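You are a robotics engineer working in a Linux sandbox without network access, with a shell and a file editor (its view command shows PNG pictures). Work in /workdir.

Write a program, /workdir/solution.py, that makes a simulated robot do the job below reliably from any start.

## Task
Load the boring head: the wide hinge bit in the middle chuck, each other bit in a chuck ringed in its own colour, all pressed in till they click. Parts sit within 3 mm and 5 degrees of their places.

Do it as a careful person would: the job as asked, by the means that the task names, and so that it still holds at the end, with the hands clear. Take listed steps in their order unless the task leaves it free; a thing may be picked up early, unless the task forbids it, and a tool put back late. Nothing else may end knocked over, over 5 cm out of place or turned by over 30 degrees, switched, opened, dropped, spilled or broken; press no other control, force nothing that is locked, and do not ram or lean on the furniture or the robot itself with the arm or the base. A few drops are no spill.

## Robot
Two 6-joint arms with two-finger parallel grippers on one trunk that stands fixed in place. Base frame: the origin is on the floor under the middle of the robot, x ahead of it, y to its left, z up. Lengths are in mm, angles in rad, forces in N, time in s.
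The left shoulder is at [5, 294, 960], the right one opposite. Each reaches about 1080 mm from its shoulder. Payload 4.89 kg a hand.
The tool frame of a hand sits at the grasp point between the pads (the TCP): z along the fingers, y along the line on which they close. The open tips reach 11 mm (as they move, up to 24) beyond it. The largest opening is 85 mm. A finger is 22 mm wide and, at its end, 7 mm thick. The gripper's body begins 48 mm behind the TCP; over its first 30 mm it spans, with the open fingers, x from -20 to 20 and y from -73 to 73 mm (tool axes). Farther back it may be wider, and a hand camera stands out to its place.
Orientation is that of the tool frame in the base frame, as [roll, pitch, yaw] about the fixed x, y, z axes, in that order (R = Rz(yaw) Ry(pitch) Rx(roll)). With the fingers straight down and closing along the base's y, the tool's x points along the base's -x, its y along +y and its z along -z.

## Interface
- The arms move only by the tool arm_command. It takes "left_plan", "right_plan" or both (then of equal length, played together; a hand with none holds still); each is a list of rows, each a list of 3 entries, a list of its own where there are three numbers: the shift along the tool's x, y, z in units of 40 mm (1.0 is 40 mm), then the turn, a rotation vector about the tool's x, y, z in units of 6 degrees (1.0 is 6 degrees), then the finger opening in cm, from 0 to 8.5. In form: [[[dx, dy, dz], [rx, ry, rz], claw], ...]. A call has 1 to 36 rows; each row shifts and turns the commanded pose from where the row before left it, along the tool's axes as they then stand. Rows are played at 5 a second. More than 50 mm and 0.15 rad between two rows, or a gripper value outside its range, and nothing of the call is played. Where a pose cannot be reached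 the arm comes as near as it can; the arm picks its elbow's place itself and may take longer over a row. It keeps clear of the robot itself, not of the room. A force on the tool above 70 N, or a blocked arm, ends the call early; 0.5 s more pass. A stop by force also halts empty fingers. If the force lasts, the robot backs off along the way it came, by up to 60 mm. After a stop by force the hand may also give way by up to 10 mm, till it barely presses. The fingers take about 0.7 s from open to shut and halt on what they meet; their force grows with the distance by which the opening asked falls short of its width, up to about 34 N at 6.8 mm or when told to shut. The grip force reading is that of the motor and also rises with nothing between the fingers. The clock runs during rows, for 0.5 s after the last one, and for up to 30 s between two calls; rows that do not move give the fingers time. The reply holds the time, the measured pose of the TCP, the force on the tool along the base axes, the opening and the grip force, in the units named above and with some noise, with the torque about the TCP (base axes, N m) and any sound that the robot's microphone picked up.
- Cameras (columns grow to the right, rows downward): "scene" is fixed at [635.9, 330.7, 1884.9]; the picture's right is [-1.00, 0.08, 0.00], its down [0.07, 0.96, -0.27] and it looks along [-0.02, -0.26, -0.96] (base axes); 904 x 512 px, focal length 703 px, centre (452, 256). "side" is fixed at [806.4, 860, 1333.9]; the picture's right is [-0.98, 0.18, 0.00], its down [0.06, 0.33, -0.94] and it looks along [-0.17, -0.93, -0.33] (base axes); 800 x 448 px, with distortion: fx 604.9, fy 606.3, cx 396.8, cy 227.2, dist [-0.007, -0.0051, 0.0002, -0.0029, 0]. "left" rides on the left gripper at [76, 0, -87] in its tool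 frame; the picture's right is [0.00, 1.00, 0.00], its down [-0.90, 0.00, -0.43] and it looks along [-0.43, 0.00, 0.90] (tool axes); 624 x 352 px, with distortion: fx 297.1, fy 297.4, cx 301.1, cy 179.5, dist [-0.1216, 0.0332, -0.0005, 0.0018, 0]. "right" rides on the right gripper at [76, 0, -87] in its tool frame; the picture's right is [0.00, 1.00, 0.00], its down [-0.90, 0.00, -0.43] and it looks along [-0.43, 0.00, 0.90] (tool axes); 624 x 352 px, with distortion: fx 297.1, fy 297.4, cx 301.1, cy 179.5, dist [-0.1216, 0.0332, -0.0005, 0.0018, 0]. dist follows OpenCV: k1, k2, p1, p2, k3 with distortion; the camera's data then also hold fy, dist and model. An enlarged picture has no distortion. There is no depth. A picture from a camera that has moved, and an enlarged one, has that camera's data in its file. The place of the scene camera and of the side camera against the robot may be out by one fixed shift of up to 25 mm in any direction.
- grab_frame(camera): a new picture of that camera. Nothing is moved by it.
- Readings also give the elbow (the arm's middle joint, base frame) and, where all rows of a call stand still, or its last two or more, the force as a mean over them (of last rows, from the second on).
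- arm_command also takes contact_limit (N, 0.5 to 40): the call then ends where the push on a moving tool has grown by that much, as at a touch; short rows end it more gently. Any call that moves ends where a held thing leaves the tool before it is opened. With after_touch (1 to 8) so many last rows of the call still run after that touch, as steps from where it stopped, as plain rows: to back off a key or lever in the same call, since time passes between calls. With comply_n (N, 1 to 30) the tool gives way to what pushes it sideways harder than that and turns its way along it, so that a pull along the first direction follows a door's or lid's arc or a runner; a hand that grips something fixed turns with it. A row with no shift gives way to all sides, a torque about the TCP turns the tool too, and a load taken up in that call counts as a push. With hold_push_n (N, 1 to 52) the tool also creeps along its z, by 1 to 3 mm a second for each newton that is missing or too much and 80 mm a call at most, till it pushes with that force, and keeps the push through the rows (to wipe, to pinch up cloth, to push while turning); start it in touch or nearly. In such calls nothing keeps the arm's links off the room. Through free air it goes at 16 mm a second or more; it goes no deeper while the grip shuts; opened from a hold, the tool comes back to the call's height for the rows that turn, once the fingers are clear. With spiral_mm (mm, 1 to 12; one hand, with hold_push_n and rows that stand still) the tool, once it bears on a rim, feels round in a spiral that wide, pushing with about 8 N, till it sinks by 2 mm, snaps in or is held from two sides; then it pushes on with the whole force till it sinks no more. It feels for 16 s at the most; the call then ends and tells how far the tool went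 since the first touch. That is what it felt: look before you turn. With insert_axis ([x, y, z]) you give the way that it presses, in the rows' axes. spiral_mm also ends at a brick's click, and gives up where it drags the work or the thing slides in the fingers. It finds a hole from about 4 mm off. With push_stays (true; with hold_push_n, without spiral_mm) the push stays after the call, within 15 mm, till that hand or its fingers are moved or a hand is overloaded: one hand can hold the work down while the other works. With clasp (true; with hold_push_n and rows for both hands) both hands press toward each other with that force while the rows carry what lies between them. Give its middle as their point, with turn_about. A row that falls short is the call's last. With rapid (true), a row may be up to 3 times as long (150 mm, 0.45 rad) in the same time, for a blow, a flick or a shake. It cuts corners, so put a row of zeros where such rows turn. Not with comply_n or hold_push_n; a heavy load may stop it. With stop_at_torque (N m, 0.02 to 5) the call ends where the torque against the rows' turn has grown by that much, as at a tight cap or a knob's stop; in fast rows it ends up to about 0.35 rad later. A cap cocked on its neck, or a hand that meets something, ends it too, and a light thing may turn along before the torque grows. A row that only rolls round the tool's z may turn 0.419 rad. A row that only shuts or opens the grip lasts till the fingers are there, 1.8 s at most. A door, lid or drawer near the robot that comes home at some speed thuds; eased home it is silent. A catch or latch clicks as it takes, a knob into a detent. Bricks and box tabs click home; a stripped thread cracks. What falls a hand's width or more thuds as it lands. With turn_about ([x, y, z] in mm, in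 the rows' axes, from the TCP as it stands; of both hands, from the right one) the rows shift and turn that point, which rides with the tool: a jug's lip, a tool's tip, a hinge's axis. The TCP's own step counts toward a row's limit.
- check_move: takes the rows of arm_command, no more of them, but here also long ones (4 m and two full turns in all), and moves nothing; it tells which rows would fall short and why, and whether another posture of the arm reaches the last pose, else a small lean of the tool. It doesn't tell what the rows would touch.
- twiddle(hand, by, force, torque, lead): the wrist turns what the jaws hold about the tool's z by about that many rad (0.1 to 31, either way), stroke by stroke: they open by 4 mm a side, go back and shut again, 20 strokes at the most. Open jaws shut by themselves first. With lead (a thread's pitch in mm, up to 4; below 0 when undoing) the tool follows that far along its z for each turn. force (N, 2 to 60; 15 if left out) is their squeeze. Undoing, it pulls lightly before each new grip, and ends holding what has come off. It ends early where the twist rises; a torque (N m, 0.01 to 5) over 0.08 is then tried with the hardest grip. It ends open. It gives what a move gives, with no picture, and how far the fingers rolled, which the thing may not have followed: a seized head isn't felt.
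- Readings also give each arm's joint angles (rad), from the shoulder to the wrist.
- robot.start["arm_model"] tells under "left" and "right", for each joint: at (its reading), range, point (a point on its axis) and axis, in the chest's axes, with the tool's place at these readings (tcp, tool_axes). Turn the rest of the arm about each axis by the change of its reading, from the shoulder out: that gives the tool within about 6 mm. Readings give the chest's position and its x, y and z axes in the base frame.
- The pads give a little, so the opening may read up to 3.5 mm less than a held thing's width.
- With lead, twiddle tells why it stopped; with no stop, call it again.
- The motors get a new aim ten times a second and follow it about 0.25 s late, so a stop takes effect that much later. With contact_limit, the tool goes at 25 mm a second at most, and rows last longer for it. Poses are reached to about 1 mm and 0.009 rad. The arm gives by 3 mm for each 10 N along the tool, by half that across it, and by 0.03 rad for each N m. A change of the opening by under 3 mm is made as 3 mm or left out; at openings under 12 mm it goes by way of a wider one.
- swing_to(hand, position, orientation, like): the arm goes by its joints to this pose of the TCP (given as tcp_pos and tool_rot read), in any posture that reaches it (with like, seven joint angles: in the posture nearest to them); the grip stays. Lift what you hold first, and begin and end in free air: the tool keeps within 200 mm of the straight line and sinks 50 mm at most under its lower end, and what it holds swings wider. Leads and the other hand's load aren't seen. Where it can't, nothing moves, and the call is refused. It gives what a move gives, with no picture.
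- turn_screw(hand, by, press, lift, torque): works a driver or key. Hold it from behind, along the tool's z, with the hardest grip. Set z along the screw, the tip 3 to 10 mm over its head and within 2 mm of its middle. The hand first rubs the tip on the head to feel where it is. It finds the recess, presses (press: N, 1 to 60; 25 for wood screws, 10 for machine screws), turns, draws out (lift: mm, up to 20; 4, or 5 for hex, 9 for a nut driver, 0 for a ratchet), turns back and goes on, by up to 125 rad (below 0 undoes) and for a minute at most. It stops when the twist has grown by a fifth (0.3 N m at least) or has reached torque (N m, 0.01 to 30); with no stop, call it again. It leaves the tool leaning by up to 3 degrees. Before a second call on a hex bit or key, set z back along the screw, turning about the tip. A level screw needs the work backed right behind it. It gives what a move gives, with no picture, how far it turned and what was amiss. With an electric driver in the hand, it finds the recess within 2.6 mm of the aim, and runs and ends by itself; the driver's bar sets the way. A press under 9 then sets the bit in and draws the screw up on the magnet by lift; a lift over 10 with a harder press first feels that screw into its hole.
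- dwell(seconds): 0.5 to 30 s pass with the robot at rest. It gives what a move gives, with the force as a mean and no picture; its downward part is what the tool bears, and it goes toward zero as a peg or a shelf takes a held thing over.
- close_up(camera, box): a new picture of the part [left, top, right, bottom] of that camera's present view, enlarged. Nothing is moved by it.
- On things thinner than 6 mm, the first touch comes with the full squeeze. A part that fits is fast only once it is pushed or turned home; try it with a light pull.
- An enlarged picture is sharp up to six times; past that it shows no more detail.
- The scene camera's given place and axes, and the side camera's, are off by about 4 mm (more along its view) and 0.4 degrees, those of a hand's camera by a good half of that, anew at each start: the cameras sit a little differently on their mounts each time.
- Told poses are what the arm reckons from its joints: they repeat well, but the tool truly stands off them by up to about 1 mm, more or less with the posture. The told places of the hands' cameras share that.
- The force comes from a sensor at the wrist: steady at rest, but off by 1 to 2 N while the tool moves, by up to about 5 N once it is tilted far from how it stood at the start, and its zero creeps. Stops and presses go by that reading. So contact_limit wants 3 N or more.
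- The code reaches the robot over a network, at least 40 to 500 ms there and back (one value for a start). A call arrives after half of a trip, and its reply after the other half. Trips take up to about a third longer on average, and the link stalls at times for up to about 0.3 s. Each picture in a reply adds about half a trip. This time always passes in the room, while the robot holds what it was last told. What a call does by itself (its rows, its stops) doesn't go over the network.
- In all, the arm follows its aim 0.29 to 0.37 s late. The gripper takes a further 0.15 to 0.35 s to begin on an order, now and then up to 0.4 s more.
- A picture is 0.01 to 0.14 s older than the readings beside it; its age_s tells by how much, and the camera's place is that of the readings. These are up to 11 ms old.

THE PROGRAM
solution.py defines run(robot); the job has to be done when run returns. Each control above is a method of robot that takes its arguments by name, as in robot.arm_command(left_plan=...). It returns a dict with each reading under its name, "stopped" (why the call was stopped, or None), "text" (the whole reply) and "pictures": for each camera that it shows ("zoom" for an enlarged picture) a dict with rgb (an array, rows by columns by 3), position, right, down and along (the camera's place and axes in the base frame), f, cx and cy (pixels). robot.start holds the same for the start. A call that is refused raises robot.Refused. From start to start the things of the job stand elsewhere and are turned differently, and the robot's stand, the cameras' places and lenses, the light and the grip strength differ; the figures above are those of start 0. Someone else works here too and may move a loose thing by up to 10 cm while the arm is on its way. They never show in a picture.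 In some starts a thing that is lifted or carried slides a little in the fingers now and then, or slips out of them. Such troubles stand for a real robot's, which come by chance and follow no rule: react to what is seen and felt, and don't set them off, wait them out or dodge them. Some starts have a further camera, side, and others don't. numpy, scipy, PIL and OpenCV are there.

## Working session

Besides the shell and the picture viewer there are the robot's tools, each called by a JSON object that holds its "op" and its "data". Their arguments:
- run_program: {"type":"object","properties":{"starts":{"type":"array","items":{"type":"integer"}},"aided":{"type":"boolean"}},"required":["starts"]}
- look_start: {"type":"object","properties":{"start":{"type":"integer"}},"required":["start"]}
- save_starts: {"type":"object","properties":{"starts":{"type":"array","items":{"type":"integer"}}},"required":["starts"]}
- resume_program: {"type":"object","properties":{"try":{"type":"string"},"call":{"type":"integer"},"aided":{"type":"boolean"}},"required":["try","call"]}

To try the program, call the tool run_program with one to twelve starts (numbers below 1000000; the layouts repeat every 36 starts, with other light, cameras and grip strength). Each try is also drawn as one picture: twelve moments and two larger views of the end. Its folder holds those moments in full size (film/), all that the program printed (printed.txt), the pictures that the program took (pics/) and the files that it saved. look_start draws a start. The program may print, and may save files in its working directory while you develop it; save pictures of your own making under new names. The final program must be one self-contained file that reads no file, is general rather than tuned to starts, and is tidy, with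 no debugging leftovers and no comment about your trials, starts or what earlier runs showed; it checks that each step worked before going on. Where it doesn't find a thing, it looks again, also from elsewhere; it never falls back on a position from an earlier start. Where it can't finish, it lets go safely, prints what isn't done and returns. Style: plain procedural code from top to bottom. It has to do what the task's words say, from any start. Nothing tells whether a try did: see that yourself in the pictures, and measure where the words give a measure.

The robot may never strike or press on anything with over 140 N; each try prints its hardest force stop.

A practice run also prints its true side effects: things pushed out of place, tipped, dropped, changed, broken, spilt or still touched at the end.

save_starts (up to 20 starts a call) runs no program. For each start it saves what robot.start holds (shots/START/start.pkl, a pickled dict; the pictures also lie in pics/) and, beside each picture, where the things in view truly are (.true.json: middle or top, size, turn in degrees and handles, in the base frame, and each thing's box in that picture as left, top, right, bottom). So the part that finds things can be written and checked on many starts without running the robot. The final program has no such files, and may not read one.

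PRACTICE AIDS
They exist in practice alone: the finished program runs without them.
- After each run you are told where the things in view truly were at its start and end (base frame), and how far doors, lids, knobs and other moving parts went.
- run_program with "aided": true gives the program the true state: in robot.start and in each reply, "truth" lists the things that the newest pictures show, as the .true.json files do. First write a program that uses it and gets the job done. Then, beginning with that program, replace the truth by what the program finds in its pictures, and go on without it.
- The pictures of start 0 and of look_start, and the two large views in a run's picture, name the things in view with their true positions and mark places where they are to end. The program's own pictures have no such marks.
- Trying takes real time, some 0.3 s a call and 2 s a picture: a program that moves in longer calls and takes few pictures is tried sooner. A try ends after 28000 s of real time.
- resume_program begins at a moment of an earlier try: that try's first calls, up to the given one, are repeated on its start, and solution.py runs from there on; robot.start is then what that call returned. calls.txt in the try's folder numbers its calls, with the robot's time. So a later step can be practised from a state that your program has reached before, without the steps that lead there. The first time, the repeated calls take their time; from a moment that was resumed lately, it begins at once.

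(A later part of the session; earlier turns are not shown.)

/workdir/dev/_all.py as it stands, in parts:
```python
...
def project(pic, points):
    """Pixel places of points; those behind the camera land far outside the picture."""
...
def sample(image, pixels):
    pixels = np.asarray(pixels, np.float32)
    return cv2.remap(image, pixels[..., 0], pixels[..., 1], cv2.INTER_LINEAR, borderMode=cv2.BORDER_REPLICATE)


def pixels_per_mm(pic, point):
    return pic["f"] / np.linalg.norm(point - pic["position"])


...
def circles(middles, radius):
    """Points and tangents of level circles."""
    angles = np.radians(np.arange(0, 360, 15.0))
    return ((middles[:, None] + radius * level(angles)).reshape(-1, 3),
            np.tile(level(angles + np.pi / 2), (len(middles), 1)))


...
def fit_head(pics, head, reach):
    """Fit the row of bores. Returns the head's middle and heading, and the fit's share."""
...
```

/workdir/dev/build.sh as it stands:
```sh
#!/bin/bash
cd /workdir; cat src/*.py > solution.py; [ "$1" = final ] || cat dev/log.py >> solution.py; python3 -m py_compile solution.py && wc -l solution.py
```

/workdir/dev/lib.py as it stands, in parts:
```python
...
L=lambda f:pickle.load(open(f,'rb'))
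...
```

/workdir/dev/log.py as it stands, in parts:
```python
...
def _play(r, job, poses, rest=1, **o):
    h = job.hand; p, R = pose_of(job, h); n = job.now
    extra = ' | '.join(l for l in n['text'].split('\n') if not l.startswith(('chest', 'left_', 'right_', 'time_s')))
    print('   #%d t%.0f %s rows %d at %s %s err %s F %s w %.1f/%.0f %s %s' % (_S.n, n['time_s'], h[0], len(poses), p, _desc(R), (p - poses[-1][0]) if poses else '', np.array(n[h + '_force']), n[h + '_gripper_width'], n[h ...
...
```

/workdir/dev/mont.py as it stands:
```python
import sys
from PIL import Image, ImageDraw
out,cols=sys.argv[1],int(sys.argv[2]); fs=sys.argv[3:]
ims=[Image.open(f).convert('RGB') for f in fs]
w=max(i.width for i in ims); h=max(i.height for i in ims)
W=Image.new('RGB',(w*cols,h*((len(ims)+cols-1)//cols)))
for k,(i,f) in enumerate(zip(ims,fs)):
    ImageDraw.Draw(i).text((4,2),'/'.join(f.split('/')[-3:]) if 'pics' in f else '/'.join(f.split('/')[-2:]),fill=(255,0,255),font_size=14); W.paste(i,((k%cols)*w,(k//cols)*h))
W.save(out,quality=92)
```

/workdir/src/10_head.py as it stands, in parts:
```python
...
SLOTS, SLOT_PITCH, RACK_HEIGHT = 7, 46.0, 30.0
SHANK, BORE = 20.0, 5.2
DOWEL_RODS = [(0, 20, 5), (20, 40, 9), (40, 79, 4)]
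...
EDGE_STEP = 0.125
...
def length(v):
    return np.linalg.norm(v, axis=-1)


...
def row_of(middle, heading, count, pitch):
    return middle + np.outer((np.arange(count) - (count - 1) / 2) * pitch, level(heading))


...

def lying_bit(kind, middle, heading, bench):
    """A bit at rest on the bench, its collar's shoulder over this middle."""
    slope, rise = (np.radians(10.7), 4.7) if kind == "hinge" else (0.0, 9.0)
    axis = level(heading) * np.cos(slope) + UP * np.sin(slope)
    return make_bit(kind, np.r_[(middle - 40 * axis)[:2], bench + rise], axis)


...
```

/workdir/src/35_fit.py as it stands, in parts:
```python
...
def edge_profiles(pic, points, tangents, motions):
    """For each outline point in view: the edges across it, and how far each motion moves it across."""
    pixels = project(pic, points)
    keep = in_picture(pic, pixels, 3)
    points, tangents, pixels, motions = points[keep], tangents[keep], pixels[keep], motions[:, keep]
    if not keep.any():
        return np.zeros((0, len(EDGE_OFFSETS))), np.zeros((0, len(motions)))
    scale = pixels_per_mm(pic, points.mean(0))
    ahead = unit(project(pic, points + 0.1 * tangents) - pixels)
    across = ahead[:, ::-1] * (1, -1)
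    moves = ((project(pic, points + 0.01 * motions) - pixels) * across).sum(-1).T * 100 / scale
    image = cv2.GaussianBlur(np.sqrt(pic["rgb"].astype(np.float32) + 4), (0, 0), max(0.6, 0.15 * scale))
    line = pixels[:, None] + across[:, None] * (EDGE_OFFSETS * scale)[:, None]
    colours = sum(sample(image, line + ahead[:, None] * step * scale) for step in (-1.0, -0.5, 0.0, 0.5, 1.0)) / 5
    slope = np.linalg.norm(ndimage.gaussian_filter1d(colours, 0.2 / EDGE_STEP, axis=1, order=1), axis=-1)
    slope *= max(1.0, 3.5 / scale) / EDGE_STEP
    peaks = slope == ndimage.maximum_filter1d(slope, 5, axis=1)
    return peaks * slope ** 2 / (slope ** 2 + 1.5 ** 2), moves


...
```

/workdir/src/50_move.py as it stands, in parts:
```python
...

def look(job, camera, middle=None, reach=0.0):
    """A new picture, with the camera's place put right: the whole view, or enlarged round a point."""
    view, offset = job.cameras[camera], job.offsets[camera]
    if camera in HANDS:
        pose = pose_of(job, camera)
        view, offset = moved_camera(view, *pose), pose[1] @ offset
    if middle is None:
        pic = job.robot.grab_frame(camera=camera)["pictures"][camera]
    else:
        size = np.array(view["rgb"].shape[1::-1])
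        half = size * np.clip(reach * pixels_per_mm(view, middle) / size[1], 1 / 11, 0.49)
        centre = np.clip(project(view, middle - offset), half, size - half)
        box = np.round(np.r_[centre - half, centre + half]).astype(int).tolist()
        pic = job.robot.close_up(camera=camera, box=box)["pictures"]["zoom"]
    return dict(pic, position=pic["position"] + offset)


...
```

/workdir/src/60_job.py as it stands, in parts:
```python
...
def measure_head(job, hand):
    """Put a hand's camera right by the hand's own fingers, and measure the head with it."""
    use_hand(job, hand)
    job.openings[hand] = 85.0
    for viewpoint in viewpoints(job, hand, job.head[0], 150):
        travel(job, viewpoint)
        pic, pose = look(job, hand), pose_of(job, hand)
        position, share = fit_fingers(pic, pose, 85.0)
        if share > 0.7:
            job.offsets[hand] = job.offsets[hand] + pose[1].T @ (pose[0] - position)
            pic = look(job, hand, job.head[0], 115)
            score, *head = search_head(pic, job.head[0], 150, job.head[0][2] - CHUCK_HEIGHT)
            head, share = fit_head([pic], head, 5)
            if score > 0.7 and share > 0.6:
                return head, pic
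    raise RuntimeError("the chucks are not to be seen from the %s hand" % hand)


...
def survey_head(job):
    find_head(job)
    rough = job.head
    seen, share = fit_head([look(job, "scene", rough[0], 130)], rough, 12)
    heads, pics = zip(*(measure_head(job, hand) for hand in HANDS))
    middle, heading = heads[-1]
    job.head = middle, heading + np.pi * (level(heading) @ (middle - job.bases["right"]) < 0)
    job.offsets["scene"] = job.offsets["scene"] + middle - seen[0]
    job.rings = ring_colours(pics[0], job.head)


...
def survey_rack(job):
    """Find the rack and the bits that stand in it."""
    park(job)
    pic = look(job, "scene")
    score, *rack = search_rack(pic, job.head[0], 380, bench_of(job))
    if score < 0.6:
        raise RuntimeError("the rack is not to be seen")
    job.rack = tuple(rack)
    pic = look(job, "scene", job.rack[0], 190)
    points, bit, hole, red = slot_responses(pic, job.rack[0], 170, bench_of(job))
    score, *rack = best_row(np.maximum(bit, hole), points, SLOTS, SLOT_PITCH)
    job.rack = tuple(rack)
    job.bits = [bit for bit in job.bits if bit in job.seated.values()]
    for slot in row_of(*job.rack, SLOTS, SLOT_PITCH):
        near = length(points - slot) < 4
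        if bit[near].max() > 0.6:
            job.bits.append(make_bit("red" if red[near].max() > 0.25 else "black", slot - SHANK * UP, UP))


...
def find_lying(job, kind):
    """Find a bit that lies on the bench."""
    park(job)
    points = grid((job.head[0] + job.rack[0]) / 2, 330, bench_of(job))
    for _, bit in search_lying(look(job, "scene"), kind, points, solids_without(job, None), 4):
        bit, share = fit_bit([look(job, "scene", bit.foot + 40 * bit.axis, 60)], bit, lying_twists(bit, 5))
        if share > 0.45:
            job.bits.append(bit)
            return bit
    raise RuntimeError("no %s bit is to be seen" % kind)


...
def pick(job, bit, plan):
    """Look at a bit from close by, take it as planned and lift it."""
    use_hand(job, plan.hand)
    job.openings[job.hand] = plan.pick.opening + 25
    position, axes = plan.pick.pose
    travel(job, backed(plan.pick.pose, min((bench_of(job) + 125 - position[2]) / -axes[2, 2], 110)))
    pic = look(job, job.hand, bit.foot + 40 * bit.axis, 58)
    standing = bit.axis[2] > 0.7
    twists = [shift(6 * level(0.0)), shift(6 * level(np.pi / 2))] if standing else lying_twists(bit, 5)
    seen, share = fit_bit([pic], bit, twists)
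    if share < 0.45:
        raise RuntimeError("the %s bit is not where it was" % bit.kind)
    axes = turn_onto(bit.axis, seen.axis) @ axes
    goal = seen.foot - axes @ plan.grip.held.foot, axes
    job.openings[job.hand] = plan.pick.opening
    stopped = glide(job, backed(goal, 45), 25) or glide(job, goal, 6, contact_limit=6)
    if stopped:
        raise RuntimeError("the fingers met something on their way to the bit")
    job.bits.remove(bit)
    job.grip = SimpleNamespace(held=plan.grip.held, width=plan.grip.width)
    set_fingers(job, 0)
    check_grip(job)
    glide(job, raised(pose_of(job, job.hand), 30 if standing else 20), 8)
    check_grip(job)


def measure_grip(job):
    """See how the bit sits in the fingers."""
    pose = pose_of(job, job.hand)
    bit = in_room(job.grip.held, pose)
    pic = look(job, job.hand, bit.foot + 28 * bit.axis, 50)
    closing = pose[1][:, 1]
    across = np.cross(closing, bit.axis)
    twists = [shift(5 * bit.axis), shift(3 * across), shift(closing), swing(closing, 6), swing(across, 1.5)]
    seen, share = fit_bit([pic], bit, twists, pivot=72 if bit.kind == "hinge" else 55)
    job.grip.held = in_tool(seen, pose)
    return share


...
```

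View /workdir/dev/m.jpg

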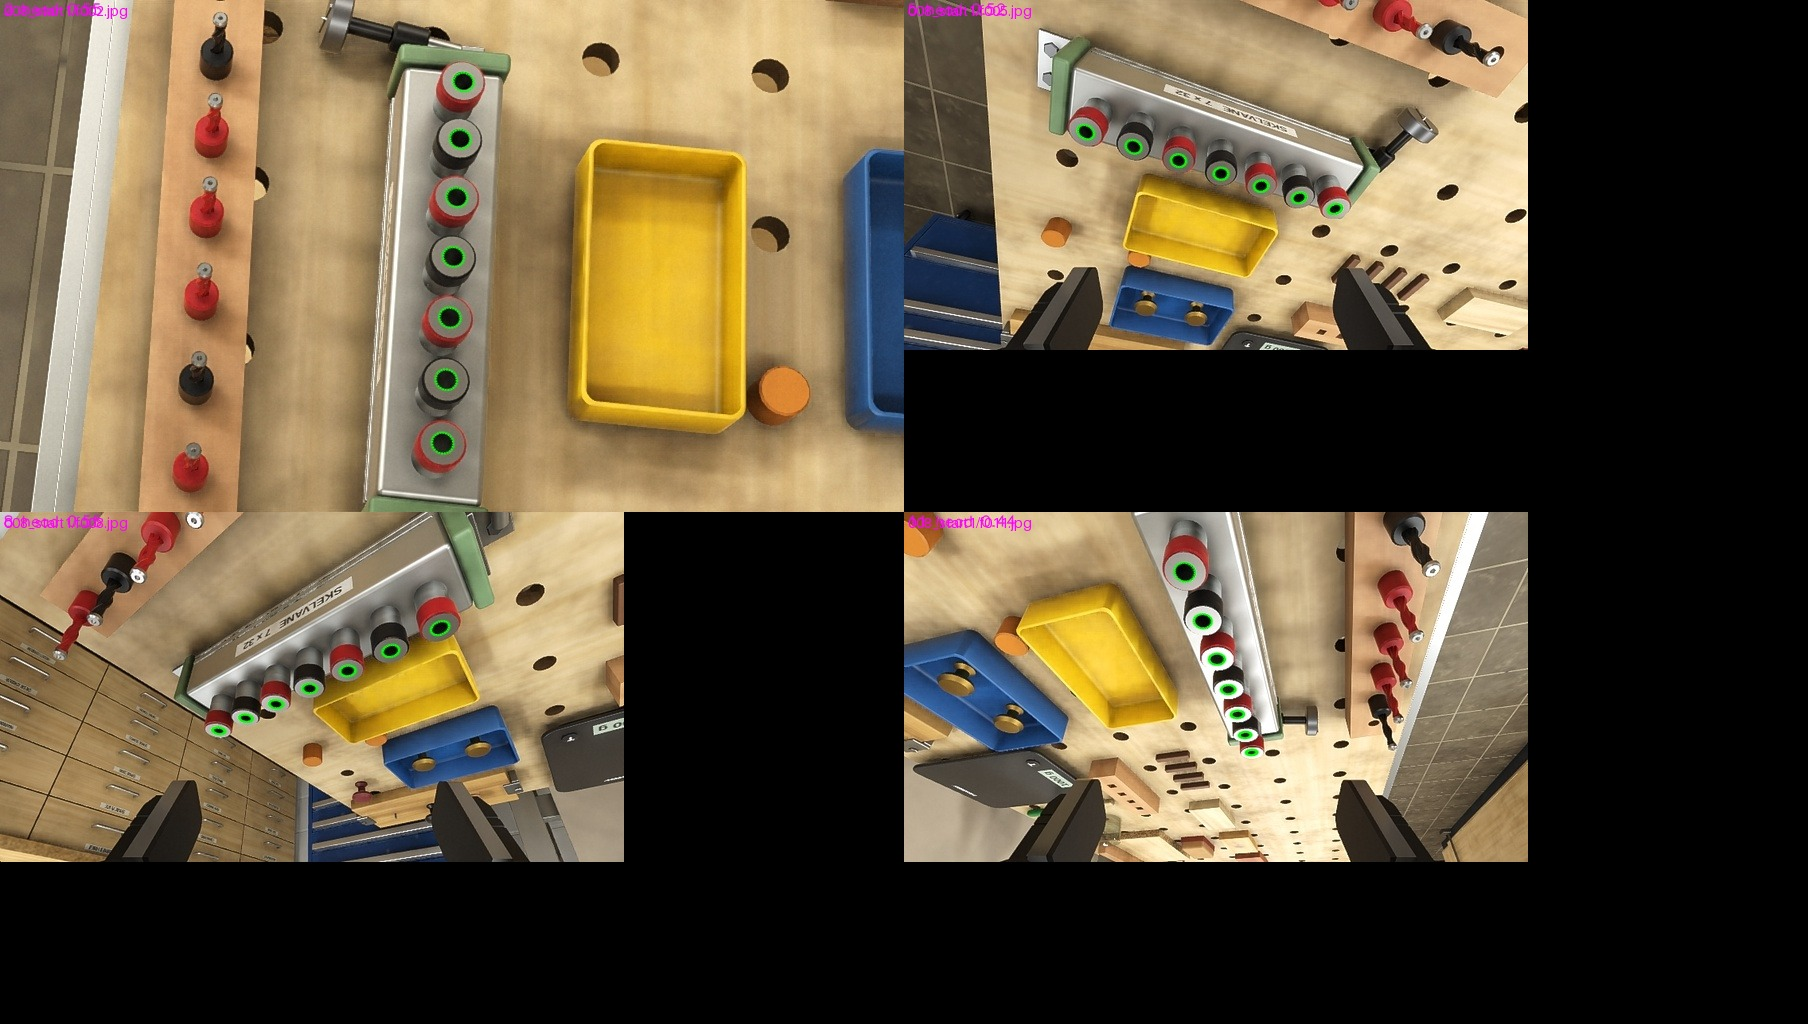

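```bash
cd /workdir; cat >> dev/lib.py <<'E'
def P(run,n):
    p=L(glob.glob(f'/workdir/runs/{run:03d}_*/p{n:03d}.pkl')[0]); p['rgb']=cv2.imdecode(p['rgb'],1); return p
E
cat > dev/t10.py <<'E'
exec(open('/workdir/dev/lib.py').read())
for n,m in ((2,[754.2,-46.9,988.3]),(5,[751.4,-42.9,986]),(8,[751,-44.2,985.9]),(11,[750.6,-41.9,986.8])):
    p=P(8,n); out=[]
    for BORE in (4.6,4.8,5.0,5.2,5.4,5.6,5.8,6.0):
        h,sh=fit_head([p],(np.array(m),np.pi/4),2); out.append('%.1f:%.2f'%(BORE,sh))
    print(n,out)
    BORE=5.5;h,sh=fit_head([p],(np.array(m),np.pi/4),2); print(h[0],np.degrees(h[1]))
    ch=row_of(*h,7,32); rr=np.arange(3,14,.25)
    g=p['rgb'].astype('f4')
    prof=[np.median(sample(g,project(p,circles(ch[1::2],r)[0][None]))[0][:,1]) for r in rr]
    print(dict(zip(rr.tolist(),np.round(prof).astype(int).tolist())))
E
python3 dev/t10.py
```

```text
2 ['4.6:0.57', '4.8:0.85', '5.0:0.85', '5.2:0.55', '5.4:0.40', '5.6:0.36', '5.8:0.31', '6.0:0.27']
[754.31 -47.34 988.22] 45.14823288373036
{3.0: 19, 3.25: 19, 3.5: 19, 3.75: 19, 4.0: 22, 4.25: 25, 4.5: 29, 4.75: 48, 5.0: 73, 5.25: 104, 5.5: 116, 5.75: 118, 6.0: 128, 6.25: 131, 6.5: 130, 6.75: 131, 7.0: 130, 7.25: 130, 7.5: 130, 7.75: 130, 8.0: 129, 8.25: 129, 8.5: 129, 8.75: 129, 9.0: 130, 9.25: 131, 9.5: 131, 9.75: 124, 10.0: 116, 10.25: 114, 10.5: 97, 10.75: 75, 11.0: 85, 11.25: 76, 11.5: 60, 11.75: 51, 12.0: 55, 12.25: 63, 12.5: 73, 12.75: 91, 13.0: 92, 13.25: 96, 13.5: 95, 13.75: 100}
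5 ['4.6:0.69', '4.8:0.93', '5.0:0.81', '5.2:0.51', '5.4:0.39', '5.6:0.33', '5.8:0.33', '6.0:0.28']
[751.68 -43.41 985.94] 44.96014212199488
{3.0: 9, 3.25: 8, 3.5: 8, 3.75: 8, 4.0: 11, 4.25: 16, 4.5: 25, 4.75: 42, 5.0: 69, 5.25: 94, 5.5: 107, 5.75: 111, 6.0: 112, 6.25: 114, 6.5: 115, 6.75: 115, 7.0: 114, 7.25: 114, 7.5: 113, 7.75: 112, 8.0: 112, 8.25: 113, 8.5: 113, 8.75: 113, 9.0: 113, 9.25: 113, 9.5: 113, 9.75: 113, 10.0: 113, 10.25: 114, 10.5: 111, 10.75: 103, 11.0: 97, 11.25: 92, 11.5: 88, 11.75: 81, 12.0: 96, 12.25: 106, 12.5: 117, 12.75: 116, 13.0: 119, 13.25: 119, 13.5: 118, 13.75: 118}
8 ['4.6:0.74', '4.8:0.84', '5.0:0.74', '5.2:0.54', '5.4:0.41', '5.6:0.37', '5.8:0.33', '6.0:0.30']
[751.54 -43.67 986.09] 44.784979997179384
{3.0: 11, 3.25: 11, 3.5: 12, 3.75: 14, 4.0: 17, 4.25: 29, 4.5: 43, 4.75: 65, 5.0: 86, 5.25: 106, 5.5: 112, 5.75: 117, 6.0: 130, 6.25: 146, 6.5: 156, 6.75: 158, 7.0: 158, 7.25: 156, 7.5: 154, 7.75: 154, 8.0: 152, 8.25: 153, 8.5: 155, 8.75: 158, 9.0: 158, 9.25: 155, 9.5: 142, 9.75: 126, 10.0: 116, 10.25: 117, 10.5: 118, 10.75: 114, 11.0: 106, 11.25: 98, 11.5: 91, 11.75: 79, 12.0: 76, 12.25: 73, 12.5: 72, 12.75: 72, 13.0: 74, 13.25: 74, 13.5: 76, 13.75: 76}
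11 ['4.6:0.79', '4.8:0.83', '5.0:0.66', '5.2:0.44', '5.4:0.38', '5.6:0.32', '5.8:0.29', '6.0:0.26']
[750.75 -42.24 986.82] 44.90784888867274
{3.0: 21, 3.25: 22, 3.5: 24, 3.75: 29, 4.0: 42, 4.25: 59, 4.5: 90, 4.75: 120, 5.0: 160, 5.25: 193, 5.5: 222, 5.75: 230, 6.0: 233, 6.25: 244, 6.5: 251, 6.75: 253, 7.0: 254, 7.25: 254, 7.5: 255, 7.75: 255, 8.0: 255, 8.25: 255, 8.5: 255, 8.75: 254, 9.0: 253, 9.25: 249, 9.5: 242, 9.75: 238, 10.0: 235, 10.25: 232, 10.5: 221, 10.75: 213, 11.0: 193, 11.25: 175, 11.5: 129, 11.75: 105, 12.0: 93, 12.25: 90, 12.5: 86, 12.75: 83, 13.0: 73, 13.25: 71, 13.5: 68, 13.75: 72}
```

```bash
cd /workdir; python3 - <<'E'
s=open('/workdir/src/35_fit.py').read()
s=s.replace('''cv2.GaussianBlur(np.sqrt(pic["rgb"].astype(np.float32) + 4), (0, 0), max(0.6, 0.15 * scale))''','''cv2.GaussianBlur(pic["rgb"].astype(np.float32), (0, 0), max(0.6, 0.15 * scale))''')
s=s.replace('''    slope = np.linalg.norm(ndimage.gaussian_filter1d(colours, 0.2 / EDGE_STEP, axis=1, order=1), axis=-1)
    slope *= max(1.0, 3.5 / scale) / EDGE_STEP
    peaks = slope == ndimage.maximum_filter1d(slope, 5, axis=1)
''','''    slopes = ndimage.gaussian_filter1d(colours, 0.2 / EDGE_STEP, axis=1, order=1) / EDGE_STEP
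    peaks = length(slopes) == ndimage.maximum_filter1d(length(slopes), 5, axis=1)
    slope = length(slopes / np.sqrt(colours + 4)) * max(0.5, 1.75 / scale)
''')
open('/workdir/src/35_fit.py','w').write(s)
s=open('/workdir/src/10_head.py').read()
s=s.replace('SHANK, BORE = 20.0, 5.2','SHANK, BORE = 20.0, 5.0')
open('/workdir/src/10_head.py','w').write(s)
s=open('/workdir/src/50_move.py').read()
s=s.replace('''def look(job, camera, middle=None, reach=0.0):
    """A new picture, with the camera's place put right: the whole view, or enlarged round a point."""''','''def look(job, camera, points=None, margin=0.0):
    """A new picture, with the camera's place put right: the whole view, or enlarged round some points."""''')
s=s.replace('''    if middle is None:''','''    if points is None:''')
s=s.replace('''        half = size * np.clip(reach * pixels_per_mm(view, middle) / size[1], 1 / 11, 0.49)
        centre = np.clip(project(view, middle - offset), half, size - half)
''','''        pixels = project(view, points[:, None] - offset + margin * np.vstack([np.eye(3), -np.eye(3)])).reshape(-1, 2)
        half = size * np.clip((np.ptp(pixels, axis=0) / size).max() / 2, 1 / 11, 0.49)
        centre = np.clip((pixels.min(0) + pixels.max(0)) / 2, half, size - half)
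''')
open('/workdir/src/50_move.py','w').write(s)
s=open('/workdir/src/60_job.py').read()
s=s.replace('look(job, hand, job.head[0], 115)','look(job, hand, row_of(*job.head, 2, 200), 45)')
s=s.replace('look(job, "scene", rough[0], 130)','look(job, "scene", row_of(*rough, 2, 200), 25)')
s=s.replace('look(job, "scene", job.rack[0], 190)','look(job, "scene", row_of(*job.rack, 2, 300), 45)')
s=s.replace('look(job, "scene", bit.foot + 40 * bit.axis, 60)','look(job, "scene", ends_of(bit), 30)')
s=s.replace('look(job, job.hand, bit.foot + 40 * bit.axis, 58)','look(job, job.hand, ends_of(bit), 25)')
s=s.replace('look(job, job.hand, bit.foot + 28 * bit.axis, 50)','look(job, job.hand, ends_of(bit), 16)')
open('/workdir/src/60_job.py','w').write(s)
s=open('/workdir/src/10_head.py').read()
s=s.replace('''def lying_bit(''','''def ends_of(bit):
    return bit.foot + np.outer((0, 78), bit.axis)


def lying_bit(''')
open('/workdir/src/10_head.py','w').write(s)
s=open('/workdir/dev/log.py').read()
s=s.replace("('chest', 'left_', 'right_', 'time_s')","('chest', 'left_', 'right_', 'time_s', 'left joints', 'right joints')")
open('/workdir/dev/log.py','w').write(s)
E
python3 dev/t10.py | grep -v '^{'; dev/build.sh
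```

```text
2 ['4.6:0.46', '4.8:0.73', '5.0:0.92', '5.2:0.66', '5.4:0.45', '5.6:0.38', '5.8:0.33', '6.0:0.28']
[754.53 -47.19 988.56] 45.043795946116866
5 ['4.6:0.49', '4.8:0.80', '5.0:0.93', '5.2:0.69', '5.4:0.45', '5.6:0.40', '5.8:0.35', '6.0:0.30']
[751.79 -42.68 986.25] 44.56988175029911
8 ['4.6:0.60', '4.8:0.81', '5.0:0.89', '5.2:0.70', '5.4:0.50', '5.6:0.38', '5.8:0.36', '6.0:0.32']
[751.19 -44.66 985.41] 45.022114045922606
11 ['4.6:0.69', '4.8:0.83', '5.0:0.82', '5.2:0.57', '5.4:0.43', '5.6:0.38', '5.8:0.32', '6.0:0.29']
[749.94 -40.86 987.09] 45.0072774646869
1094 solution.py
```

{"op": "run_program", "data": {"starts": [1], "aided": true}}

```text
start 1: the program ran to its end; ended at 244 s after 101 calls; force stops 0; side effects: head bit is still touched; picture: runs/009_start1/film.png
truly, at the start (base frame, mm): red dowel bit middle [711.0, 97.0, 949.0], turned -43.0 degrees; black dowel bit middle [617.0, -4.0, 949.0], turned -43.0 degrees; red dowel bit middle [680.0, 63.0, 949.0], turned -43.0 degrees; hinge bit middle [838.0, 87.0, 915.0], turned -52.0 degrees; red dowel bit middle [586.0, -37.0, 949.0], turned -43.0 degrees; black dowel bit middle [743.0, 131.0, 949.0], turned -43.0 degrees; red dowel bit middle [649.0, 30.0, 949.0], turned -43.0 degrees; bit block middle [680.0, 63.0, 915.0], turned -133.0 degrees; bench dog middle [790.0, -265.0, 898.0], turned -45.0 degrees
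truly, at the end (base frame, mm): red dowel bit middle [681.0, -110.0, 1007.0], turned -36.0 degrees; black dowel bit middle [794.0, 3.0, 1007.0], turned -33.0 degrees; red dowel bit middle [727.0, -65.0, 1007.0], turned -51.0 degrees; hinge bit middle [748.0, -42.0, 1097.0], turned -150.0 degrees; red dowel bit middle [817.0, 26.0, 1007.0], turned -48.0 degrees; black dowel bit middle [704.0, -88.0, 1007.0], turned -58.0 degrees; red dowel bit middle [772.0, -20.0, 1007.0], turned -33.0 degrees; bit block middle [680.0, 63.0, 915.0], turned -133.0 degrees; yellow parts tray middle [849.0, -113.0, 917.0], turned 45.0 degrees; bench dog middle [858.0, -197.0, 898.0], turned -45.0 degrees; bench dog middle [790.0, -265.0, 898.0], turned -45.0 degrees; brass knob middle [940.0, -240.0, 918.0], turned 161.0 degrees; walnut peg middle [1001.0, 18.0, 905.0], turned 43.0 degrees; brass knob middle [990.0, -190.0, 918.0], turned -35.0 degrees; blue parts tray middle [965.0, -216.0, 917.0], turned 45.0 degrees; walnut peg middle [1025.0, 42.0, 905.0], turned 43.0 degrees
 0. ] tilt 0
   #86 t200 r rows 1 at [ 675.  -114.4 1068. ] az35/t31 err [-0.3 -0.3 -0.3] F [ 0.1 -1.1  0.4] w 7.6/25  
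   #87 t202 r rows 2 at [ 675.8 -113.6 1059.3] az35/t31 err [0.5 0.5 0. ] F [ 0.1 -0.5  0.6] w 7.6/25  
   #88 t207 r rows 0 at [ 676.1 -114.  1033.5] az35/t32 err  F [ 0.2 -1.   2.3] w 7.6/25 hold_push_n,spiral_mm,insert_axis the right tool went since the first touch: [0.3, 0.0, -14.5] | heard: snap | stopped in row 5 (right hand): it sank and bears again, or is held from two sides; the commanded pose is now the measured one
   #89 t209 r rows 0 at [ 676.1 -114.  1033.6] az35/t32 err  F [-0.1 -0.4  0.4] w 21.6/0  
   #90 t211 r rows 4 at [ 659.2 -126.3 1067.1] az35/t32 err [ 0.5 -0.2 -0.4] F [ 0.2 -0.8 -0.2] w 21.6/0  
LOAD 3 call 90 real 235
   #91 t215 r rows 13 at [ 511.5 -228.2 1217.4] az90/t0 err [-0.3  0.1 -0.3] F [-0.6  0.8  0.5] w 21.6/0  
   lying [(0.82, array([861.3,  60.7, 905.4])), (0.82, array([ 551.2, -150.6,  905.4])), (0.81, array([ 539.9, -233.1,  905.4])), (0.75, array([811.9, 127.8, 905.4]))]
   fit #93 hinge share 0.59 foot [862.8  58.4 909.3] moved [ 1.5 -2.3  3.9] turned 6.4 head 128 slope 5.6 TRUTH hinge err [ 0.7  2.3 -1.8] tilt 84
PLAN left w35 axis [-0.8  0.  -0.6] pick az-55/t34 -6.5 total -11.8 
   #94 t225 l rows 27 at [ 779.   171.6 1017.9] az-55/t34 err [ 0.2 -0.3 -0.1] F [ 1.1 -0.5 -0.6] w 74.5/0  
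   fit #95 hinge share 0.69 foot [862.2  56.1 909.1] moved [-0.6 -2.3 -0.2] turned 1.2 head 128 slope 4.5 TRUTH hinge err [ 0.3  0.2 -2.9] tilt 84
   #96 t227 l rows 3 at [798.5 141.  962.3] az-55/t36 err [-0.7  0.2  0.4] F [ 0.8 -0.2 -0.9] w 49.3/0  
   #97 t230 l rows 8 at [814.3 119.8 925.2] az-56/t36 err [ 0.2  0.5 -0.1] F [ 0.9 -0.6 -0.9] w 49.3/0 contact_limit 
   #98 t233 l rows 0 at [814.4 120.2 926. ] az-55/t36 err  F [ 1.5 -1.2  1.7] w 34.9/25  
   #99 t235 l rows 3 at [814.7 119.7 945.1] az-56/t36 err [ 0.3 -0.5 -0.9] F [ 1.1 -0.3 -2.2] w 34.9/25  
   #100 t243 l rows 35 at [ 741.4  -46.9 1138.3] az30/t50 err [ 0.1 -0.3 50.2] F [-1.8  1.4 -2.8] w 34.9/24  left hand out of reach, approached as far as the arm can: row 32 (row 32: the arm would meet the other arm; short by 16.0 mm and 0.0 rad)
   #101 t244 l rows 7 at [ 741.4  -46.8 1138.3] az30/t50 err [ 0.1 -0.2 50.2] F [-1.9  1.6 -2.9] w 34.9/25  left hand out of reach, approached as far as the arm can: row 3 (row 3: the arm would meet the other arm; short by 25.0 mm and 0.0 rad)
trouble: the hand did not get where it was sent
END calls 101 real 268
```

```bash
cd /workdir; cut -c1-260 runs/009_start1/printed.txt | head -95;  python3 dev/mont.py dev/m.jpg 3 $(ls runs/009_start1/f[0-9]*.jpg | sed -n '2,9p;14,17p')
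```

```text
   head #2 [753.2 -47.  990.9] 45.09 share 0.96
   #3 t6 l rows 18 at [ 711.1  -26.8 1129. ] az-24/t15 err [ 0.  -0.3 -0.3] F [-0.1  0.4 -0.1] w 85.3/0  
   fingers #4 [ 3.  -1.  -3.1] 0.82
   head #5 [750.8 -42.1 987.3] 44.75 share 0.95
   #6 t12 l rows 18 at [ 486.3  279.  1193.5] az-70/t0 err [-0.3  0.1 -2.2] F [ 0.1 -0.2  0.2] w 85.3/0  
   #7 t17 r rows 15 at [ 709.   -63.5 1128.8] az20/t15 err [-0.4  0.1 -0.5] F [-0.3 -0.1 -0.3] w 85.3/0  
   fingers #8 [-0.6  0.1  0.7] 0.92
   head #9 [750.  -41.5 987.7] 45.06 share 0.86
HEAD (array([750. , -41.5, 987.7]), np.float64(0.7864463013684325)) ['red', 'black', 'red', 'hinge', 'red', 'black', 'red'] {'scene': array([-3.2,  5.5, -3.2]), 'right': array([-0.6,  0.1,  0.7]), 'left': array([ 3. , -1. , -3.1]), 'side': array([0., 0., 0.])}
   #10 t22 r rows 15 at [ 512.4 -228.5 1219.1] az138/t0 err [ 0.6 -0.2  1.4] F [-0.4  0.5  0. ] w 85.3/0  
RACK (array([680. ,  63.5, 930.7]), np.float64(0.8377580409572782)) [('red', array([587.7, -39.1, 910.7])), ('black', array([618.4,  -4.9, 910.7])), ('red', array([649.2,  29.3, 910.7])), ('red', array([680. ,  63.5, 910.7])), ('red', array([710.8,  97.6, 910.
LOAD 6 call 12 real 30
PLAN right w8 axis [-0.5  0.  -0.9] pick az25/t30 -2.7 total -5.6 
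   #13 t29 r rows 14 at [ 557.2  -54.6 1024.7] az25/t30 err [ 0.6 -1.  -1. ] F [-0.3 -0.7  0.2] w 47.2/0  
   fit #14 red share 0.55 foot [586.9 -36.7 910.7] moved [-0.8  2.4  0. ] turned 0.0 head 0 slope 90.0 TRUTH red d err [0.9 0.3 1. ] tilt 0
   #15 t32 r rows 1 at [ 560.   -49.  1017.8] az24/t30 err [0.1 0.2 0. ] F [-0.4 -0.2  0.2] w 22.3/0  
   #16 t35 r rows 8 at [580.7 -39.8 979.2] az25/t30 err [ 0.4 -0.1  0.4] F [-0.1 -0.5  0.3] w 22.0/0 contact_limit 
   #17 t38 r rows 0 at [580.7 -39.9 979.2] az25/t30 err  F [-0.1 -0.5  0.1] w 7.2/25  
   #18 t40 r rows 4 at [ 580.6  -39.7 1008.9] az25/t30 err [-0.1  0.2 -0.3] F [ 0.1 -0.1 -0.9] w 7.2/25  
   #19 t43 r rows 14 at [ 811.2   23.  1076. ] az20/t30 err [ 0.1 -1.   0.2] F [-0.6 -0.4 -0.9] w 7.2/24  
   fit #20 red share 0.79 foot [ 818.4   25.6 1007. ] moved [ 0.2  0.4 -0.9] turned 0.7 head 24 slope 89.4 TRUTH red d err [1.7 0.8 0.3] tilt 0
   #21 t45 r rows 1 at [ 810.2   23.6 1069.1] az20/t30 err [0.2 0.1 0.5] F [-0.1 -0.5 -0.5] w 7.2/25  
   #22 t47 r rows 2 at [ 810.    24.3 1059.6] az19/t31 err [-0.   0.8 -0. ] F [ 0.2 -0.3 -0.1] w 7.2/24  
   #23 t52 r rows 0 at [ 811.1   23.7 1033.6] az20/t32 err  F [ 0.4 -0.3  2.2] w 7.2/24 hold_push_n,spiral_mm,insert_axis the right tool went since the first touch: [0.5, -0.4, -15.3] | heard: snap | stopped in row 5 (right hand): it sank and bears again, or i
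   #24 t55 r rows 0 at [ 810.9   23.4 1032.3] az20/t32 err  F [-0.4 -0.8  0.5] w 21.6/0  
   #25 t57 r rows 4 at [ 791.3   16.  1067.2] az20/t32 err [ 0.4 -0.2  1. ] F [ 0.2 -0.5 -0.2] w 21.6/0  
LOAD 5 call 25 real 64
PLAN right w8 axis [-0.5  0.  -0.9] pick az25/t30 -2.7 total -5.6 
   #26 t61 r rows 13 at [ 587.6  -19.1 1025.3] az25/t30 err [ 0.2  0.3 -0.4] F [ 0.4 -0.6  0.2] w 47.5/0  
   fit #27 black share 0.55 foot [618.   -3.2 910.7] moved [-0.5  1.7  0. ] turned 0.0 head 0 slope 90.0 TRUTH black err [1.  0.8 1. ] tilt 0
   #28 t63 r rows 1 at [ 590.7  -15.3 1017.4] az25/t30 err [-0.4  0.4 -0.4] F [-0.3 -0.6  0.5] w 21.6/0  
   #29 t66 r rows 8 at [611.5  -6.8 978.9] az25/t30 err [ 0.1 -0.6  0.1] F [-0.1 -0.4  0.1] w 21.6/0 contact_limit 
   #30 t68 r rows 0 at [611.5  -6.7 978.8] az25/t30 err  F [ 0.1 -0.4  0.5] w 7.2/25  
   #31 t71 r rows 4 at [ 611.3   -6.5 1008.5] az25/t30 err [-0.2  0.2 -0.3] F [ 0.   0.4 -0.9] w 7.2/25  
   #32 t74 r rows 12 at [ 788.8   -0.3 1076.5] az35/t30 err [-0.5  0.1  0.7] F [-0.7  0.2 -0.4] w 7.2/25  
   fit #33 black share 0.82 foot [ 795.8    4.6 1008.2] moved [ 0.8  0.6 -0.2] turned 0.5 head 47 slope 89.8 TRUTH black err [1.9 1.7 0.5] tilt 1
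   #34 t76 r rows 1 at [ 788.1   -1.2 1068. ] az35/t30 err [0.  0.1 0.1] F [-0.1 -0.6  0.2] w 7.2/25  
   #35 t78 r rows 2 at [ 788.2   -1.1 1059.2] az35/t30 err [0.1 0.2 0.3] F [ 0.2 -0.8  0.3] w 7.2/25  
   #36 t82 r rows 0 at [ 788.2   -1.7 1033.6] az35/t32 err  F [ 0.2 -0.5  2.5] w 7.2/25 hold_push_n,spiral_mm,insert_axis the right tool went since the first touch: [-0.3, -0.5, -14.5] | heard: snap | stopped in row 5 (right hand): it sank and bears again, or 
   #37 t85 r rows 0 at [ 788.1   -1.4 1032.7] az35/t32 err  F [-0.1 -0.4  0.7] w 21.6/0  
   #38 t87 r rows 4 at [ 771.7  -13.8 1066.7] az35/t32 err [ 0.9 -0.2  0.1] F [ 0.  -0.3 -0.4] w 21.6/0  
LOAD 4 call 38 real 97
PLAN right w8 axis [-0.5  0.  -0.9] pick az25/t30 -2.7 total -5.6 
   #39 t91 r rows 11 at [ 618.1   15.  1026.6] az25/t30 err [-0.1  0.2  0.9] F [ 0.3 -0.6  0.1] w 47.5/0  
   fit #40 red share 0.54 foot [649.7  30.7 910.7] moved [0.4 1.4 0. ] turned 0.0 head 0 slope 90.0 TRUTH red d err [0.7 0.7 1. ] tilt 0
   #41 t93 r rows 1 at [ 622.5   18.2 1017. ] az25/t30 err [-0.3  0.1 -0.8] F [-0.1 -0.3  0.3] w 21.6/0  
   #42 t96 r rows 8 at [643.3  27.8 978.9] az25/t30 err [0.1 0.2 0.1] F [-0.5 -0.4  0.3] w 21.6/0 contact_limit 
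   #43 t99 r rows 0 at [643.2  27.7 978.9] az25/t30 err  F [-0.3 -0.6  0.3] w 7.2/24  
   #44 t101 r rows 4 at [ 643.2   27.7 1008.8] az25/t30 err [ 0.   0.  -0.1] F [ 0.1 -0.1 -0.5] w 7.2/26  
   #45 t104 r rows 10 at [ 766.6  -23.  1076. ] az35/t30 err [-0.1  0.   0.2] F [-0.1 -0.3 -1.1] w 7.2/24  
   fit #46 red share 0.81 foot [ 772.2  -19.1 1007.3] moved [-0.4 -0.2 -0.6] turned 0.6 head 29 slope 89.5 TRUTH red d err [1.5 1.1 0.6] tilt 0
   #47 t106 r rows 1 at [ 766.6  -22.9 1068.5] az34/t31 err [0.2 0.2 0.2] F [-0.1 -0.5 -0.4] w 7.2/25  
   #48 t107 r rows 2 at [ 766.2  -23.7 1059.6] az35/t30 err [-0.2 -0.6  0.3] F [-0.1 -0.1 -0.1] w 7.2/25  
   #49 t113 r rows 0 at [ 766.4  -23.4 1033.4] az35/t32 err  F [ 0.7 -0.3  3.5] w 7.2/25 hold_push_n,spiral_mm,insert_axis the right tool went since the first touch: [-0.1, 0.0, -15.1] | heard: snap | stopped in row 5 (right hand): it sank and bears again, or 
   #50 t115 r rows 0 at [ 766.3  -23.4 1032.5] az35/t32 err  F [ 0.1 -1.   0.6] w 21.6/0  
   #51 t117 r rows 4 at [ 749.6  -36.1 1066.7] az35/t32 err [ 0.9 -0.4  0.5] F [-0.2 -0.1 -0.2] w 21.6/0  
LOAD 2 call 51 real 134
PLAN right w8 axis [-0.5  0.  -0.9] pick az30/t30 -2.8 total -5.5 
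   #52 t121 r rows 10 at [ 650.2   46.7 1026. ] az31/t30 err [-0.1  0.4  0.3] F [ 0.3 -0.6  0.1] w 47.5/0  
   fit #53 red share 0.56 foot [680.9  64.6 910.7] moved [0.9 1.1 0. ] turned 0.0 head 0 slope 90.0 TRUTH red d err [0.9 1.6 1. ] tilt 0
   #54 t123 r rows 1 at [ 654.9   49.4 1017.4] az29/t30 err [-0.3 -0.3 -0.4] F [-0.1 -0.8  0. ] w 21.6/0  
   #55 t126 r rows 8 at [675.3  61.2 979.2] az30/t30 err [0.7 0.2 0.4] F [ 0.  -0.6  0.2] w 21.6/0 contact_limit 
   #56 t128 r rows 0 at [675.3  61.1 979.2] az30/t30 err  F [ 0.1 -0.8  0.6] w 7.6/25  
   #57 t131 r rows 4 at [ 675.4   61.2 1008.9] az30/t30 err [ 0.1  0.1 -0.3] F [ 0.  -0.8 -1.3] w 7.6/25  
   #58 t134 r rows 11 at [ 720.3  -66.8 1076.6] az20/t30 err [-0.3 -0.1  0.8] F [-0.2  0.5 -0.6] w 7.6/25  
   fit #59 red share 0.77 foot [ 727.8  -64.  1006.5] moved [ 0.7  0.5 -2. ] turned 0.5 head -3 slope 89.6 TRUTH red d err [ 3.1  1.  -1.2] tilt 0
   #60 t136 r rows 1 at [ 719.2  -67.  1069.5] az19/t30 err [-0.2  0.  -0.2] F [ 0.3  0.  -0.5] w 7.6/25  
   #61 t138 r rows 2 at [ 719.1  -66.9 1060.9] az20/t31 err [-0.3  0.1  0.2] F [ 0.  -0.2 -0.5] w 7.6/24  
   #62 t144 r rows 0 at [ 720.9  -67.1 1033.5] az20/t32 err  F [0.1 0.2 2.5] w 7.6/26 hold_push_n,spiral_mm,insert_axis the right tool went since the first touch: [2.2, 0.0, -22.7] | heard: snap | stopped in row 5 (right hand): it sank and bears again, or is h
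   #63 t147 r rows 0 at [ 721.   -67.1 1033.5] az20/t32 err  F [ 0.3 -0.3  0.2] w 21.6/0  
   #64 t149 r rows 4 at [ 701.4  -74.9 1067.1] az20/t32 err [ 0.4 -0.5 -0.2] F [ 0.5 -0.2 -0.2] w 21.6/0  
LOAD 1 call 64 real 170
PLAN right w8 axis [-0.5  0.  -0.9] pick az50/t30 -3.1 total -5.9 
   #65 t153 r rows 15 at [ 719.9  106.2 1025. ] az50/t30 err [ 0.4  0.6 -0.7] F [ 0.2 -0.8  0.9] w 46.8/0  
   fit #66 black share 0.57 foot [743.5 132.3 910.7] moved [1.9 0.5 0. ] turned 0.0 head 0 slope 90.0 TRUTH black err [0.5 1.3 1. ] tilt 0
   #67 t155 r rows 1 at [ 724.1  109.7 1018.2] az51/t30 err [-0.3  0.2  0.4] F [ 0.3 -0.8  1.1] w 21.6/0  
   #68 t158 r rows 8 at [739.3 126.2 978.5] az50/t30 err [ 0.4 -0.6 -0.3] F [ 0.5 -0.9  1. ] w 21.6/0 contact_limit 
   #69 t160 r rows 0 at [739.3 126.2 978.4] az50/t30 err  F [ 0.6 -0.9  0.9] w 7.9/25  
   #70 t163 r rows 4 at [ 739.5  126.1 1008.6] az50/t30 err [ 0.2 -0.1  0.2] F [ 0.1 -0.8 -0.4] w 7.9/25  
   #71 t167 r rows 15 at [ 698.8  -90.3 1076. ] az35/t30 err [-0.1  0.7  0.2] F [-0.1 -0.7  0. ] w 7.9/24  
   fit #72 black share 0.77 foot [ 704.2  -86.6 1008. ] moved [-0.3 -0.2  0.1] turned 0.5 head 53 slope 89.3 TRUTH black err [1.5 0.8 0.3] tilt 0
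   #73 t169 r rows 1 at [ 698.6  -91.8 1067.6] az35/t31 err [-0.3 -0.6 -0. ] F [-0.1 -0.4  0.7] w 7.9/25  
   #74 t170 r rows 2 at [ 699.4  -90.8 1058.7] az35/t30 err [0.5 0.4 0.1] F [ 0.  -0.8  0. ] w 7.9/24  
   #75 t175 r rows 0 at [ 699.   -90.9 1033.6] az35/t31 err  F [-0.1 -0.5  2.7] w 7.9/25 hold_push_n,spiral_mm,insert_axis the right tool went since the first touch: [0.0, 0.1, -14.2] | heard: snap | stopped in row 5 (right hand): it sank and bears again, or i
   #76 t177 r rows 0 at [ 699.   -90.8 1033.6] az35/t31 err  F [-0.4 -0.6  0.5] w 22.0/0  
   #77 t180 r rows 4 at [ 682.7 -102.6 1067.5] az35/t31 err [ 0.8  0.1 -0.2] F [ 0.3 -0.2  0.1] w 22.0/0  
LOAD 0 call 77 real 201
PLAN right w8 axis [-0.5  0.  -0.9] pick az30/t30 -2.8 total -5.6 
   #78 t184 r rows 15 at [ 680.9   80.1 1025.8] az30/t30 err [-0.2 -0.4  0.1] F [0.  0.1 0.6] w 46.8/0  
   fit #79 red share 0.53 foot [712.2  98.1 910.7] moved [1.4 0.5 0. ] turned 0.0 head 0 slope 90.0 TRUTH red d err [1.2 1.1 1. ] tilt 0
   #80 t187 r rows 1 at [ 686.3   83.5 1017.7] az30/t30 err [-0.2  0.2 -0.1] F [ 0.1 -0.6 -0.1] w 22.0/0  
   #81 t190 r rows 8 at [705.9  94.7 979. ] az31/t30 err [-0.   0.2  0.2] F [-0.3 -0.7  0.5] w 22.0/0 contact_limit 
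   #82 t192 r rows 0 at [705.9  94.6 979. ] az30/t30 err  F [-0.2 -0.7  0.6] w 7.6/25  
   #83 t194 r rows 4 at [ 705.8   94.6 1008.1] az31/t30 err [-0.1  0.  -0.9] F [ 0.2 -0.8 -0.8] w 7.6/25  
   #84 t198 r rows 15 at [ 675.5 -113.4 1077.4] az34/t30 err [-0.8  0.2  1.6] F [ 0.3 -0.9 -0.1] w 7.6/25  
```

View /workdir/dev/m.jpg

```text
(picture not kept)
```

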